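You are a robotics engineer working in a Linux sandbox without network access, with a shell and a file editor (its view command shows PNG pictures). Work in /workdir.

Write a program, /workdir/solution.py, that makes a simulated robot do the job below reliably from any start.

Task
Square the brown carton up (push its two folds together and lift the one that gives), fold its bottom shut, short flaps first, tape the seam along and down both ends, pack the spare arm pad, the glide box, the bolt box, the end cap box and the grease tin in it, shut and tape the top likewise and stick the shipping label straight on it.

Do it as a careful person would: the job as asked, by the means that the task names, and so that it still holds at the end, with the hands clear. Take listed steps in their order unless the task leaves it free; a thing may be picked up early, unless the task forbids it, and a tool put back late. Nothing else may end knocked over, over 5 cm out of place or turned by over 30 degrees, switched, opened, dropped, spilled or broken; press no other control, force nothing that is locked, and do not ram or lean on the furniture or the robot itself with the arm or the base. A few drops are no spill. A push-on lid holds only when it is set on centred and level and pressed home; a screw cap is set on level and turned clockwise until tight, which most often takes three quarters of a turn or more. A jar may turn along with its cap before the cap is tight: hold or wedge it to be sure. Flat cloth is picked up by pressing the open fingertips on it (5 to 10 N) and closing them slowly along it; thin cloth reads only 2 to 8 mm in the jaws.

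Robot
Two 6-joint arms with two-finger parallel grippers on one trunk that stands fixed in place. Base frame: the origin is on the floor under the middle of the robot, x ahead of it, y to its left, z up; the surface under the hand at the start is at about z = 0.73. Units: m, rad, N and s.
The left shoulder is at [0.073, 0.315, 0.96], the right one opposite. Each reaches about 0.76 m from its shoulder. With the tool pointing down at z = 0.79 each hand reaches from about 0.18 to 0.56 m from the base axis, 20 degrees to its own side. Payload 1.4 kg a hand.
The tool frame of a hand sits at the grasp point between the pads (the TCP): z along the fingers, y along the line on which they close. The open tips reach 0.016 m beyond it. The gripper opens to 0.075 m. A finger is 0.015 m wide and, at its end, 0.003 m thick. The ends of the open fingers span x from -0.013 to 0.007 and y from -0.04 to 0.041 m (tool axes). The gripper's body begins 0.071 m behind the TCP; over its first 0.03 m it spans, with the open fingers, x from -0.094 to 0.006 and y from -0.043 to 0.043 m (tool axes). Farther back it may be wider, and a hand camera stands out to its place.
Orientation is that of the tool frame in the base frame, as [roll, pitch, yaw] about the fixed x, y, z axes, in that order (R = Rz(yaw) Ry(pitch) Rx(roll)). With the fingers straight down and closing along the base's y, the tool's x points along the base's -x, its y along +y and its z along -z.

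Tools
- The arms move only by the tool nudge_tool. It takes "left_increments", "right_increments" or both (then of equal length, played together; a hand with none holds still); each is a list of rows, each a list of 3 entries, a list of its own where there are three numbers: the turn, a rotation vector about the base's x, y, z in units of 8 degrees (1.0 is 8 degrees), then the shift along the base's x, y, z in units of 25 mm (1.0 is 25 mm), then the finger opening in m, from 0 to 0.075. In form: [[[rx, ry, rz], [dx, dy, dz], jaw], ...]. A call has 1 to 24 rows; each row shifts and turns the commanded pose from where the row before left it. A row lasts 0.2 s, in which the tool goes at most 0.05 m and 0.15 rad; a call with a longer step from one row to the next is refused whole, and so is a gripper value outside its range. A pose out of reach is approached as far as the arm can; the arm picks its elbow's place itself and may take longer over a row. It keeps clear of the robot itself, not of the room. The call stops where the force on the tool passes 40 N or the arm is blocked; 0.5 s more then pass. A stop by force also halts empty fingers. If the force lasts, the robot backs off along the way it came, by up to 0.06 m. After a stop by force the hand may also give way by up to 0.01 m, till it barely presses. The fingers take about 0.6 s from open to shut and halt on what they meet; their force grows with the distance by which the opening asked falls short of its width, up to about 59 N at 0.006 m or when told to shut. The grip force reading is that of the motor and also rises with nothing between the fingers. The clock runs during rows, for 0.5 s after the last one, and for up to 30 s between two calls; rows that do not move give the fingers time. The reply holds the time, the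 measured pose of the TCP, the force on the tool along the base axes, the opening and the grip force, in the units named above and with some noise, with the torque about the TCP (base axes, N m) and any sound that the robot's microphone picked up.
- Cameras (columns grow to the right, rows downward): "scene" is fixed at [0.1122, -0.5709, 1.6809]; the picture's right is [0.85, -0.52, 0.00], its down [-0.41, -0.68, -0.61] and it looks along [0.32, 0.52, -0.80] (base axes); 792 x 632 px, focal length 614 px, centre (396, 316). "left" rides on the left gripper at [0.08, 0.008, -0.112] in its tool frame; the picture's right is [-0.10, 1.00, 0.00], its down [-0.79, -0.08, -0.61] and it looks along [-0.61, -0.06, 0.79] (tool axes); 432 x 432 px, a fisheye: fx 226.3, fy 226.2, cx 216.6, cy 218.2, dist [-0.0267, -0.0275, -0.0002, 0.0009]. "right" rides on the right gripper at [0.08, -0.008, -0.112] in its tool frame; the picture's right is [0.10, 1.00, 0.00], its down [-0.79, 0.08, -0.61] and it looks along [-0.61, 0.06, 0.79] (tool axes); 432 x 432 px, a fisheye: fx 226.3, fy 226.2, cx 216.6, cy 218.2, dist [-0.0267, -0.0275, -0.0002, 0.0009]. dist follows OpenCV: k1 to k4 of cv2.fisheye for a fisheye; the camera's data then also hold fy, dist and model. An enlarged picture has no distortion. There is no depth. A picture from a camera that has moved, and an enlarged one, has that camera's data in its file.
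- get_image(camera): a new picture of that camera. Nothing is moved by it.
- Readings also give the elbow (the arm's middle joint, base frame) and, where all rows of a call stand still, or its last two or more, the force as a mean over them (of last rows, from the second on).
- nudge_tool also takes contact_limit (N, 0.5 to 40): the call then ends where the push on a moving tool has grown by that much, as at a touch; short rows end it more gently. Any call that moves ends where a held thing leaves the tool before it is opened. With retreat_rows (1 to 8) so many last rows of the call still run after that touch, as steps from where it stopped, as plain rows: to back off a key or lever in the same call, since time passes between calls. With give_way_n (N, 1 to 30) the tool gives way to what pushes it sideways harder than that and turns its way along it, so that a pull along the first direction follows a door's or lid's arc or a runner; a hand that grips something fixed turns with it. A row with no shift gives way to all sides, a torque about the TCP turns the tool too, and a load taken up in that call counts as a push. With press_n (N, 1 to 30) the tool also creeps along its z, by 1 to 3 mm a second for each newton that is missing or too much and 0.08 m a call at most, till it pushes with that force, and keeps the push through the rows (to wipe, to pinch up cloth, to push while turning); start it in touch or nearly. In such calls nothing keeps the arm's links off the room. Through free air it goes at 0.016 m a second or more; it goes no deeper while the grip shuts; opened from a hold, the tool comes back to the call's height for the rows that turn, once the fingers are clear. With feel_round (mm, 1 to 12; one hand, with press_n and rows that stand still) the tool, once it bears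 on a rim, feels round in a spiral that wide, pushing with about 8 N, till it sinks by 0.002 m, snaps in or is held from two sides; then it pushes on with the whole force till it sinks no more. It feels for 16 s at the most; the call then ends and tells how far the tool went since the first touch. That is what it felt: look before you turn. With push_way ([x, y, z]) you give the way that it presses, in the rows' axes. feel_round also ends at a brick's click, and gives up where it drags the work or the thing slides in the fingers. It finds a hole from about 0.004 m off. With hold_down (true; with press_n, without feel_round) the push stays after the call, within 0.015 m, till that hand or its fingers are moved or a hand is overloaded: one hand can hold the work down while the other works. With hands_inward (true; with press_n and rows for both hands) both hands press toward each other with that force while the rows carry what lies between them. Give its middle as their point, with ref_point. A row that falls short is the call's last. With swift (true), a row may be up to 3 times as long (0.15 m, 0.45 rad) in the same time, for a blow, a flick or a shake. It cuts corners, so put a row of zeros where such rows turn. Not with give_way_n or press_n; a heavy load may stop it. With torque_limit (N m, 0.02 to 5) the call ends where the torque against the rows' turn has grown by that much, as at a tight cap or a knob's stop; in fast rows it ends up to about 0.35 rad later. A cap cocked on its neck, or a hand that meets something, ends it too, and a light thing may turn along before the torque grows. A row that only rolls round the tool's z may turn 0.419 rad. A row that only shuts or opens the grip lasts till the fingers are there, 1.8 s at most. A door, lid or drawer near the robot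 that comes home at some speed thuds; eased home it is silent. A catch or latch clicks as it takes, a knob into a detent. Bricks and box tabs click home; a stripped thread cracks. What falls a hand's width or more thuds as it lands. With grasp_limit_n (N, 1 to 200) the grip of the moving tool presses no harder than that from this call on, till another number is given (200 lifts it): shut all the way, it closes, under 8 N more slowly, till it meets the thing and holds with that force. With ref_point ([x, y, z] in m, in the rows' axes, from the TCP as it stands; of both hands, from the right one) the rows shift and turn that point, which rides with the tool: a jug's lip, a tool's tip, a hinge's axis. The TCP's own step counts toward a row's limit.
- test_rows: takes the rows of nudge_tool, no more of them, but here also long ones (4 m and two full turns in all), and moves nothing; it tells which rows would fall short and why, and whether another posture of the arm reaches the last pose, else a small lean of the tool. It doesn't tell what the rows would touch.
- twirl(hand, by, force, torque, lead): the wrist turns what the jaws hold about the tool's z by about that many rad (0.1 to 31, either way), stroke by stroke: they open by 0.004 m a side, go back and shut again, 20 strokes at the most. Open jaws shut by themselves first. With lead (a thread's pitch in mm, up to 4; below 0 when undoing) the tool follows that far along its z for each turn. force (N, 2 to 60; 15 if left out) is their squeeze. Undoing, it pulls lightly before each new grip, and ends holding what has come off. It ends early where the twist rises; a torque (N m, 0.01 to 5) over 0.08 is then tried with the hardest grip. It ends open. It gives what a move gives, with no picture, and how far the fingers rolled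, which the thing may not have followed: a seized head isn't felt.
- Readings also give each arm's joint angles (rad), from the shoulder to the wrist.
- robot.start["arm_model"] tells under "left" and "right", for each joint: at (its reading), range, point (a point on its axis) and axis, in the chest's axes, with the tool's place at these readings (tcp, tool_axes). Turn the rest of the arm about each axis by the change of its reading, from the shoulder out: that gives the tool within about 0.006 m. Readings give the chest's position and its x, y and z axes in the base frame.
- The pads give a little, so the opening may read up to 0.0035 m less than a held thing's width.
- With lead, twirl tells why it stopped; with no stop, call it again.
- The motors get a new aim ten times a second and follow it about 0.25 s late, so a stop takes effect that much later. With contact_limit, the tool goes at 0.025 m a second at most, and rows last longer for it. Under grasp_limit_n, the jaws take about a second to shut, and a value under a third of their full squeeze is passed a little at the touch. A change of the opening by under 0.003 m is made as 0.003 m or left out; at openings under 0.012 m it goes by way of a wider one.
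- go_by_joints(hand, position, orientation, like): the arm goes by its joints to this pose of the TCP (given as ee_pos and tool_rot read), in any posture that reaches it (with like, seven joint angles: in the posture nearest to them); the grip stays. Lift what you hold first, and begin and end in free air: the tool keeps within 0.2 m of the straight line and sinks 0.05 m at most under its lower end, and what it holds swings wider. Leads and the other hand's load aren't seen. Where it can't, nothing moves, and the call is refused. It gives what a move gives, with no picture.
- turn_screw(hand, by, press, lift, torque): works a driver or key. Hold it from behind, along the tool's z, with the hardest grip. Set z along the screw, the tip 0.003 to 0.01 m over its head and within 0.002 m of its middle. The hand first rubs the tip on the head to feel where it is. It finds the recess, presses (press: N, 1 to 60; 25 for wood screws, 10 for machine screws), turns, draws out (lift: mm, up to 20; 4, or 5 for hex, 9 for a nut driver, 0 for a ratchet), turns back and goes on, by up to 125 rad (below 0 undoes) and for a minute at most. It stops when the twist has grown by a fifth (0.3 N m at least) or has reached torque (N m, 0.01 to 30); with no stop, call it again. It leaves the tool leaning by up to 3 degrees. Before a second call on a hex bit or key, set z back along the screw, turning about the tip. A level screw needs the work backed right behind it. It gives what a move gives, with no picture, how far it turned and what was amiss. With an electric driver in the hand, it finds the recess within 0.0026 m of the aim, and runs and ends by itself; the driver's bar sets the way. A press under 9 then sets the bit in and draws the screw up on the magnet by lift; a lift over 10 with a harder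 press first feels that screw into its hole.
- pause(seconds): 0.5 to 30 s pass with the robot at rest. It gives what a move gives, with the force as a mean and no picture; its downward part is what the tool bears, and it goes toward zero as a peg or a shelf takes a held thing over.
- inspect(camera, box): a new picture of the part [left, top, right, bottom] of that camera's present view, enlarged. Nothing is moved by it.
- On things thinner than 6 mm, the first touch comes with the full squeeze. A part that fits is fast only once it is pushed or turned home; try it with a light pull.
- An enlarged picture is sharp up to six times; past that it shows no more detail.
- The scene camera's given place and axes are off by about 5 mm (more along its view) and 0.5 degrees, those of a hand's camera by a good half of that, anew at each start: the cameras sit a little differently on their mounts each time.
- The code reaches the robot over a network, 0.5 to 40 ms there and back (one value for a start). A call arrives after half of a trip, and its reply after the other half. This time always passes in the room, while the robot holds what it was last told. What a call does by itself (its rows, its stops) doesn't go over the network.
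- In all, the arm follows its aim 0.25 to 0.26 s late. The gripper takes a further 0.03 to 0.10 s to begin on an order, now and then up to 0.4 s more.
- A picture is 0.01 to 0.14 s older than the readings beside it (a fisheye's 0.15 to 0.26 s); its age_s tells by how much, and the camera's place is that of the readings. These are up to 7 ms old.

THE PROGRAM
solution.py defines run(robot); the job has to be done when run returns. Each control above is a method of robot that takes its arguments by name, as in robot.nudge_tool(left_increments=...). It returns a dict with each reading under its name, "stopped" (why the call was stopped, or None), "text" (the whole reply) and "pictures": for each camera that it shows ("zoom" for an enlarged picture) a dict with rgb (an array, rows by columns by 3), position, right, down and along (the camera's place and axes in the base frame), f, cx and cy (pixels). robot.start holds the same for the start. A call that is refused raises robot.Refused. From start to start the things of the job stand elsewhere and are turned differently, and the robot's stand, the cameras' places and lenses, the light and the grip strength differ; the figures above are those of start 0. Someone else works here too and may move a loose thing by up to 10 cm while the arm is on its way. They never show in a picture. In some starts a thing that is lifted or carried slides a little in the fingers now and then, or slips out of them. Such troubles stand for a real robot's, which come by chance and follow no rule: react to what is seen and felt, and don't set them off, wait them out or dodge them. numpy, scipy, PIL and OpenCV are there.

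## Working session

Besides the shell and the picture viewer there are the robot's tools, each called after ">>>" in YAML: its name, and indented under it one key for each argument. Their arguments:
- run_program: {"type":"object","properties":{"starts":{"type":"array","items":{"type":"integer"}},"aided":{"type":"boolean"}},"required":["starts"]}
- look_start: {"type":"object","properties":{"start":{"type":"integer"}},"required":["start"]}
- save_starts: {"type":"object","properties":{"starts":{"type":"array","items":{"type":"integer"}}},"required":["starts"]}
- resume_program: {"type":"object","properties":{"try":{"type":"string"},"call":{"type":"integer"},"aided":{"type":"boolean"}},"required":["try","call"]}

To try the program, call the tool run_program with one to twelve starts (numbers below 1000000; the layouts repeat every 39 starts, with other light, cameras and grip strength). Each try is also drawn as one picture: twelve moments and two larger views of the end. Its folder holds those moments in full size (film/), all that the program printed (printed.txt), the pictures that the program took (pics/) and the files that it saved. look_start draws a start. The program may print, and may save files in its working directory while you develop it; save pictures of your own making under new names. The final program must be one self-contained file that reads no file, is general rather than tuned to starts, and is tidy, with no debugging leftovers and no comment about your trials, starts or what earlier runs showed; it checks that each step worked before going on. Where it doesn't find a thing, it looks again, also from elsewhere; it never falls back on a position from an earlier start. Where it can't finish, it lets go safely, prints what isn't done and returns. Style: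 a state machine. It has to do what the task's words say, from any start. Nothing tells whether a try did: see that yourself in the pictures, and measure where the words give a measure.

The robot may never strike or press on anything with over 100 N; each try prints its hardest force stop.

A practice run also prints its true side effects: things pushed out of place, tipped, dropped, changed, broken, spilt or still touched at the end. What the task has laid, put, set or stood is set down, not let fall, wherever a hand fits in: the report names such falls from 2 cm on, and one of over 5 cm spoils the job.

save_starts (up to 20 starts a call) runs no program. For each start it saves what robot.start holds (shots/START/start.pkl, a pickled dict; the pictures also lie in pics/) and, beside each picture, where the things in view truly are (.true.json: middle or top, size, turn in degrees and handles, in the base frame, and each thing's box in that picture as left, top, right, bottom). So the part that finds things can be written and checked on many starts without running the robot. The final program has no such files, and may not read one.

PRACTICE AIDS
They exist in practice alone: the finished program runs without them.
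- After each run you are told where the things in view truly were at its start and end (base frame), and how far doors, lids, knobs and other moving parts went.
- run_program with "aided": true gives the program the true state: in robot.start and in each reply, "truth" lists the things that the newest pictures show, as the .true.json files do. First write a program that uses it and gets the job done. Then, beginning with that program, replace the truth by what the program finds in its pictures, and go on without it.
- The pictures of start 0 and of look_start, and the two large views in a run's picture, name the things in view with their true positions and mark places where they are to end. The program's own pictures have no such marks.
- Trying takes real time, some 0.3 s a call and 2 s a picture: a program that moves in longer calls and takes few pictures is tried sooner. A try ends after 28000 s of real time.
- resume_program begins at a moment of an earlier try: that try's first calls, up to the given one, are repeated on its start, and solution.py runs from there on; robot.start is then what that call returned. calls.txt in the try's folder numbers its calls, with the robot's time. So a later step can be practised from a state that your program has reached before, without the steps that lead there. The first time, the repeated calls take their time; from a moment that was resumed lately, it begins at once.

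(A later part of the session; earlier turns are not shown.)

```bash
cd /workdir; cat src/geometry.py src/shapes.py src/vision.py dev/lab.py
```

```text
import numpy as np
import cv2
from scipy.spatial.transform import Rotation

HANDS = ('left', 'right')
X, Y, Z = np.eye(3)
DEG = np.pi / 180
SHOULDER = {'left': np.array([0.06, 0.3, 0.96]), 'right': np.array([0.06, -0.3, 0.96])}
SHOULDER_OUT, UPPER_ARM, FOREARM, FOREARM_BEND = 0.02, 0.264, 0.2522, 0.2402
WRIST_LINK, HAND_LENGTH, FINGER_OFFSET = 0.074, 0.1662, 0.044
JOINT_LOW = np.array([-2.5, -1.536, 0.035, -1.536, -1.536, -2.059])
JOINT_HIGH = np.array([2.5, 2.059, 3.054, 1.536, 1.536, 2.059])


def vec(*a):
    return np.array(a, float)


def unit(v):
    return np.asarray(v, float) / np.linalg.norm(v)


def rot(v):
    return cv2.Rodrigues(np.asarray(v, float))[0]


def rotvec(R):
    return Rotation.from_matrix(R).as_rotvec()


def frame(R, p):
    T = np.eye(4)
    T[:3, :3], T[:3, 3] = R, p
    return T


def shift(*v):
    return frame(np.eye(3), vec(*v).ravel())


def turn(v, about=(0, 0, 0)):
    R = rot(v)
    return frame(R, np.asarray(about) - R @ about)


def inv(T):
    return frame(T[:3, :3].T, -T[:3, :3].T @ T[:3, 3])


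def apply(T, P):
    return np.asarray(P, float) @ T[:3, :3].T + T[:3, 3]


def tool(p, z, x):
    """Tool frame at p with the fingers along z and the camera side toward x."""
    z = unit(z)
    x = unit(x - np.dot(x, z) * z)
    return frame(np.column_stack([x, np.cross(z, x), z]), p)


def blend(A, B, s):
    return frame(rot(s * rotvec(B[:3, :3] @ A[:3, :3].T)) @ A[:3, :3], A[:3, 3] + s * (B[:3, 3] - A[:3, 3]))


def forward(hand, q):
    """Tool frame, and a point and an axis for each joint."""
    e, n = vec(np.cos(q[0]), np.sin(q[0]), 0), vec(-np.sin(q[0]), np.cos(q[0]), 0)
    way = lambda a: np.sin(a) * e + np.cos(a) * Z
    shoulder = SHOULDER[hand] + SHOULDER_OUT * e
    elbow = shoulder + UPPER_ARM * way(q[1])
    wrist = elbow + FOREARM * way(q[1] + q[2] - FOREARM_BEND)
    d, m = way(q[1] + q[2] + q[3]), way(q[1] + q[2] + q[3] + np.pi / 2)
    knuckle = wrist + WRIST_LINK * d
    z = np.cos(q[4]) * d + np.sin(q[4]) * n
    y = np.cos(q[4]) * n - np.sin(q[4]) * d
    x, y = np.cos(q[5]) * m + np.sin(q[5]) * y, np.cos(q[5]) * y - np.sin(q[5]) * m
    T = frame(np.column_stack([x, y, z]), knuckle + HAND_LENGTH * z + FINGER_OFFSET * x)
    return T, np.array([SHOULDER[hand], shoulder, elbow, wrist, knuckle, knuckle]), np.array([Z, n, n, n, -m, z])


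def inverse(hand, T):
    """Joint angles for a tool frame, and their margin to the nearest limit (below 0: out of reach)."""
    x, z = T[:3, 0], T[:3, 2]
    k = T[:3, 3] - HAND_LENGTH * z - FINGER_OFFSET * x - SHOULDER[hand]
    pan = np.arctan2(k[1], k[0])
    e, n = vec(np.cos(pan), np.sin(pan), 0), vec(-np.sin(pan), np.cos(pan), 0)
    side = np.arcsin(np.clip(z @ n, -1, 1))
    pitch = (np.arctan2(z @ e, z[2]) + 1.0) % (2 * np.pi) - 1.0
    d, m = np.sin(pitch) * e + np.cos(pitch) * Z, np.cos(pitch) * e - np.sin(pitch) * Z
    roll = np.arctan2(x @ (np.cos(side) * n - np.sin(side) * d), x @ m)
    r, h = k @ e - SHOULDER_OUT - WRIST_LINK * np.sin(pitch), k[2] - WRIST_LINK * np.cos(pitch)
    c = (r * r + h * h - UPPER_ARM ** 2 - FOREARM ** 2) / (2 * UPPER_ARM * FOREARM)
    bend = np.arccos(np.clip(c, -1, 1))
    lift = np.arctan2(r, h) - np.arctan2(FOREARM * np.sin(bend), UPPER_ARM + FOREARM * np.cos(bend))
    q = vec(pan, lift, bend + FOREARM_BEND, pitch - lift - bend - FOREARM_BEND, side, roll)
    return q, min((q - JOINT_LOW).min(), (JOINT_HIGH - q).min(), 2.5 * (0.985 - c))


def jacobian(hand, q):
    T, points, axes = forward(hand, q)
    return np.vstack([np.cross(axes, T[:3, 3] - points).T, axes.T])


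def read_pose(reply, hand):
    return frame(Rotation.from_euler('xyz', reply[hand + '_tool_rot']).as_matrix(), reply[hand + '_ee_pos'])


# ---------------------------------------------------------------- the things, as boxes and discs

TABLE, BOARD = 0.73, 0.012
TABLE_FRONT = 0.25
LENGTH, WIDTH, CARD, FLAP, SLOT = 0.24, 0.17, 0.004, 0.086, 0.007
CREASE = {'front': 0.051, 'back': 0.051, 'left': 0.047, 'right': 0.047}
WALLS = ('front', 'left', 'back', 'right')
ROLLER, ROLLER_RADIUS = vec(0.1415, -0.0505, 0), 0.012
GREY, BROWN, WOOD, AMBER, RED, BLUE, GREEN, ORANGE, BLACK, WHITE = range(10)

Part = namedtuple('Part', 'pose half colour disc')


def box(pose, size, colour):
    return Part(pose, np.asarray(size, float) / 2, colour, False)


def disc(pose, diameter, height, colour):
    return Part(pose, vec(diameter, diameter, height) / 2, colour, True)


def placed(pose, parts):
    return [part._replace(pose=pose @ part.pose) for part in parts]


SHAPES = {
    'order board': [box(np.eye(4), (0.34, 0.2, BOARD), WOOD)],
    'packing board': [box(np.eye(4), (0.34, 0.28, BOARD), WOOD)],
    'spare arm pad': [box(np.eye(4), (0.16, 0.05, 0.024), BLACK)],
    'glide box': [box(np.eye(4), (0.075, 0.05, 0.038), BLUE)],
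    'bolt box': [box(np.eye(4), (0.06, 0.04, 0.03), RED)],
    'end cap box': [box(np.eye(4), (0.055, 0.04, 0.034), ORANGE)],
    'grease tin': [disc(np.eye(4), 0.052, 0.03, GREEN)],
    'feeder': [box(np.eye(4), (0.118, 0.12, 0.075), BLACK)],
    'label': [box(np.eye(4), (0.114, 0.076, 0.001), WHITE)],
    'gun': [disc(shift(0.036, 0.009, 0), 0.107, 0.048, AMBER), disc(shift(0.036, 0.009, 0), 0.066, 0.053, RED),
            box(shift(-0.094, -0.015, 0), (0.119, 0.032, 0.022), RED), disc(shift(ROLLER), 0.024, 0.05, BLACK)],
}


def wall_frames(opening):
    """Each wall's frame in the carton's: x along the tube, y along the wall, z inward, at its middle.

    The carton's frame sits mid-tube, x toward the top, y toward the left wall, z toward the back wall."""
    rise = WIDTH * vec(0, -np.cos(opening), np.sin(opening))
    corners = np.array([-LENGTH * Y - rise, LENGTH * Y - rise, LENGTH * Y + rise, -LENGTH * Y + rise]) / 2
    frames = {}
    for name, a, b in zip(WALLS, corners, np.roll(corners, -1, 0)):
        along = unit(b - a)
        inward = vec(0, -along[2], along[1])
        frames[name] = frame(np.column_stack([X, along, inward]), (a + b) / 2 - inward * CARD / 2)
    return frames


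def carton_parts(opening, bottom, top):
    """Walls and flaps in the carton's frame; bottom and top hold the angles of the flaps, in the order of WALLS."""
    parts = []
    for i, (name, wall) in enumerate(wall_frames(opening).items()):
        span = WIDTH if i % 2 else LENGTH
        parts.append(box(wall, (2 * CREASE[name], span, CARD), BROWN))
        for end, angle in ((-1, bottom[i]), (1, top[i])):
            hinge = wall @ shift(end * CREASE[name], 0, 0) @ turn(-end * angle * Y)
            parts.append(box(hinge @ shift(end * FLAP / 2, 0, 0), (FLAP, span - SLOT, CARD), BROWN))
    return parts


# ---------------------------------------------------------------- seeing

# Each colour: log(red / green) and log(blue / green) against the table's grey, and how far it may stray.
COLOURS = np.array([[0, 0, 0.08], [0.3, -0.36, 0.1], [0.2, -0.38, 0.09], [0.5, -0.8, 0.18], [1.0, 0, 0.3],
                    [-0.55, 0.45, 0.25], [-0.7, -0.45, 0.25], [0.55, -0.8, 0.2], [0, 0, 0.12], [0, 0, 0.08]])


def cast(parts, origin, rays):
    """Distance, colour and face normal of what each ray meets first; the table lies behind everything."""
    distance = np.where(rays[:, 2] < -0.01, (TABLE - origin[2]) / np.minimum(rays[:, 2], -0.01), 9.0)
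    colour, normal = np.full(len(rays), GREY), np.tile(Z, (len(rays), 1))
    for part in parts:
        R = part.pose[:3, :3]
        o, d = (origin - part.pose[:3, 3]) @ R, rays @ R + 1e-12
        near, far = -o / d - part.half / np.abs(d), -o / d + part.half / np.abs(d)
        if part.disc:
            a, b = d[:, 0] ** 2 + d[:, 1] ** 2, d[:, :2] @ o[:2]
            root = b * b - a * (o[:2] @ o[:2] - part.half[0] ** 2)
            chord = np.where(root > 0, np.sqrt(np.abs(root)), -1.0)
            near[:, :2], far[:, :2] = ((-b - chord) / a)[:, None], ((-b + chord) / a)[:, None]
        t = near.max(1)
        hit = (t < far.min(1)) & (t > 0) & (t < distance)
        distance[hit], colour[hit], normal[hit] = t[hit], part.colour, R.T[near[hit].argmax(1)]
    return distance, colour, normal


def edge_points(part, spacing):
    """Points along a part's edges, and the edges' directions there, in the part's frame."""
    h, points, ways = part.half, [], []
    if part.disc:
        a = np.arange(0, 2 * np.pi, min(0.4, spacing / h[0]))
        for z in (-h[2], h[2]):
            points.append(np.column_stack([h[0] * np.cos(a), h[0] * np.sin(a), 0 * a + z]))
            ways.append(np.column_stack([-np.sin(a), np.cos(a), 0 * a]))
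    for i in () if part.disc else np.nonzero(h > 0.004)[0]:
        n = max(2, int(2 * h[i] / spacing))
        for s, t in ((1, 1), (1, -1), (-1, 1), (-1, -1)):
            points.append(np.roll(np.column_stack([(np.arange(n) + 0.5) * 2 / n - 1, [s] * n, [t] * n]), i, 1) * h)
            ways.append(np.tile(np.eye(3)[i], (n, 1)))
    return np.vstack(points), np.vstack(ways)


class View:
    """One picture: its camera, its colours, and where the robot hides the scene."""

    def __init__(self, picture):
        self.pose = frame(np.column_stack([picture[k] for k in ('right', 'down', 'along')]), picture['position'])
        self.focal = vec(picture['f'], picture.get('fy', picture['f']))
        self.centre = vec(picture['cx'], picture['cy'])
        self.bulge = picture['dist'] if picture.get('model') == 'fisheye' else None
        self.logs = np.log(cv2.GaussianBlur(picture['rgb'].astype(np.float32), (0, 0), 0.6) + 8)
        self.free = np.zeros(self.logs.shape[:2], np.uint8)
        self.free[2:-2, 2:-2] = 1
        if self.bulge is not None:
            v, u = np.indices(self.free.shape)
            self.free[np.hypot(u - self.centre[0], v - self.centre[1]) > 0.97 * self.focal[0]] = 0

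    def bent(self, angle):
        return 1 + sum(k * angle ** (2 * i + 2) for i, k in enumerate(self.bulge))

    def project(self, points, pose=None):
        pose = self.pose if pose is None else pose
        p = (np.atleast_2d(points) - pose[:3, 3]) @ pose[:3, :3]
        if self.bulge is None:
            return self.centre + self.focal * p[:, :2] / np.maximum(p[:, 2:], 1e-3)
        r = np.hypot(p[:, :1], p[:, 1:2]) + 1e-12
        angle = np.minimum(np.arctan2(r, p[:, 2:]), 1.4)
        return self.centre + self.focal * p[:, :2] * angle * self.bent(angle) / r

    def rays(self, pixels, pose=None):
        pose = self.pose if pose is None else pose
        p = (np.atleast_2d(pixels) - self.centre) / self.focal
        r = np.hypot(p[:, :1], p[:, 1:]) + 1e-12
        angle = np.arctan(r)
        for _ in range(0 if self.bulge is None else 6):
            angle = np.minimum(r / self.bent(angle), 1.4)
        return np.hstack([p / r * np.sin(angle), np.cos(angle)]) @ pose[:3, :3].T

    def hide(self, points):
        """Masks what lies behind a convex piece of the robot."""
        if ((points - self.pose[:3, 3]) @ self.pose[:3, 2]).min() > 0.005:
            hull = cv2.convexHull(np.clip(self.project(points), -5000, 5000).astype(np.int32))
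            cv2.fillConvexPoly(self.free, hull, 0)

    def sample(self, pixels):
        """Log colours at pixels given in a table of any shape, and whether the scene shows there."""
        flat = pixels.reshape(-1, 2).astype(np.float32)
        at = np.resize(flat, (len(flat) // 512 + 1, 512, 2))
        logs = cv2.remap(self.logs, at, None, cv2.INTER_LINEAR).reshape(-1, 3)[:len(flat)]
        free = cv2.remap(self.free, at, None, cv2.INTER_NEAREST).ravel()[:len(flat)]
        return logs.reshape(*pixels.shape[:-1], 3), free.reshape(pixels.shape[:-1]) > 0

    def table_grey(self):
        """The commonest colour on the table's top."""
        spots = np.stack(np.meshgrid(np.arange(0.27, 0.75, 0.01), np.arange(-0.6, 0.6, 0.01), [TABLE]), -1)
        logs, free = self.sample(self.project(spots.reshape(-1, 3)))
        logs = logs[free & (logs[:, 1] > 4.2)]
        tint = logs[:, ::2] - logs[:, 1:2]
        mode = np.zeros(2)
        for width in (0.15, 0.1, 0.06, 0.04, 0.03, 0.03):
            weight = np.exp(-((tint - mode) ** 2).sum(1) / (2 * width ** 2)) + 1e-12
            mode = weight @ tint / weight.sum()
        return weight @ logs / weight.sum()


def likeness(logs, colour):
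    """How like a colour (or one colour for each row) these balanced log colours are, from 0 to 1."""
    c = COLOURS[colour]
    off = (logs[..., 0] - logs[..., 1] - c[..., 0]) ** 2 + (logs[..., 2] - logs[..., 1] - c[..., 1]) ** 2
    return np.exp(-off / (2 * c[..., 2] ** 2))
import sys,os,glob,pickle,json,time
from collections import namedtuple
sys.path.insert(0,'/workdir/dev')
for f in ('geometry','shapes','vision'): exec(compile(open('/workdir/src/%s.py'%f).read(),f,'exec'))
exec(open('/workdir/dev/truth.py').read())
np.set_printoptions(precision=3,suppress=True,linewidth=170)
def flap_frame(wall, name, end, angle):
    out = end * np.cos(angle) * X + np.sin(angle) * Z
    inward = np.cos(angle) * Z - end * np.sin(angle) * X
    return wall @ frame(np.column_stack([out, np.cross(inward, out), inward]), end * CREASE[name] * X)
NAMES={'order board':('order board',90),'packing board':('packing board',90),'label feeder':('feeder',90),'shipping label':('label',90),'red tape gun':('gun',0)}
def load(f):
    d=pickle.load(open(f,'rb')); d['cam']['rgb']=cv2.imread(f[:-4]+'.png')[:,:,::-1]; return d
def true_poses(things):
    P={}
    for t in things:
        n,a=NAMES.get(t['name'],(t['name'],0))
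        if n in SHAPES: P[n]=frame(rot(Z*(t.get('yaw',0)+a)*DEG),t['centre'])
    return P
def true_carton_parts(c): return placed(c[0],carton_parts(c[1],*[[c[2].get((w,e),0)*DEG for w in WALLS] for e in(-1,1)]))
def draw(view,rgb,parts,k=2,col=(0,255,0),im=None,pose=None,others=[]):
    if im is None:
        im=cv2.resize(np.ascontiguousarray(rgb[:,:,::-1]),None,fx=k,fy=k,interpolation=cv2.INTER_CUBIC)
        m=cv2.resize(view.free,None,fx=k,fy=k,interpolation=cv2.INTER_NEAREST); im[cv2.Canny(m*255,50,100)>0]=(255,0,255)
    if not parts: return im
    P=np.vstack([apply(p.pose,edge_points(p,0.004)[0]) for p in parts]); o=(view.pose if pose is None else pose)[:3,3]; d=np.linalg.norm(P-o,axis=1)
    ok=cast(parts+others,o,(P-o)/d[:,None])[0]>d-0.002
    for u in ((view.project(P[ok],pose)+0.5)*k-0.5).round().astype(int):
        if 0<=u[0]<im.shape[1] and 0<=u[1]<im.shape[0]: im[u[1],u[0]]=col
    return im
def sheet(ims,cols,f='/workdir/view/m.png',scale=1):
    h=max(i.shape[0] for i in ims); w=max(i.shape[1] for i in ims); rows=-(-len(ims)//cols); M=np.zeros((rows*h,cols*w,3),np.uint8)
    for n,i in enumerate(ims): M[n//cols*h:n//cols*h+i.shape[0],n%cols*w:n%cols*w+i.shape[1]]=i
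    cv2.imwrite(f,cv2.resize(M,None,fx=scale,fy=scale,interpolation=cv2.INTER_AREA))
```

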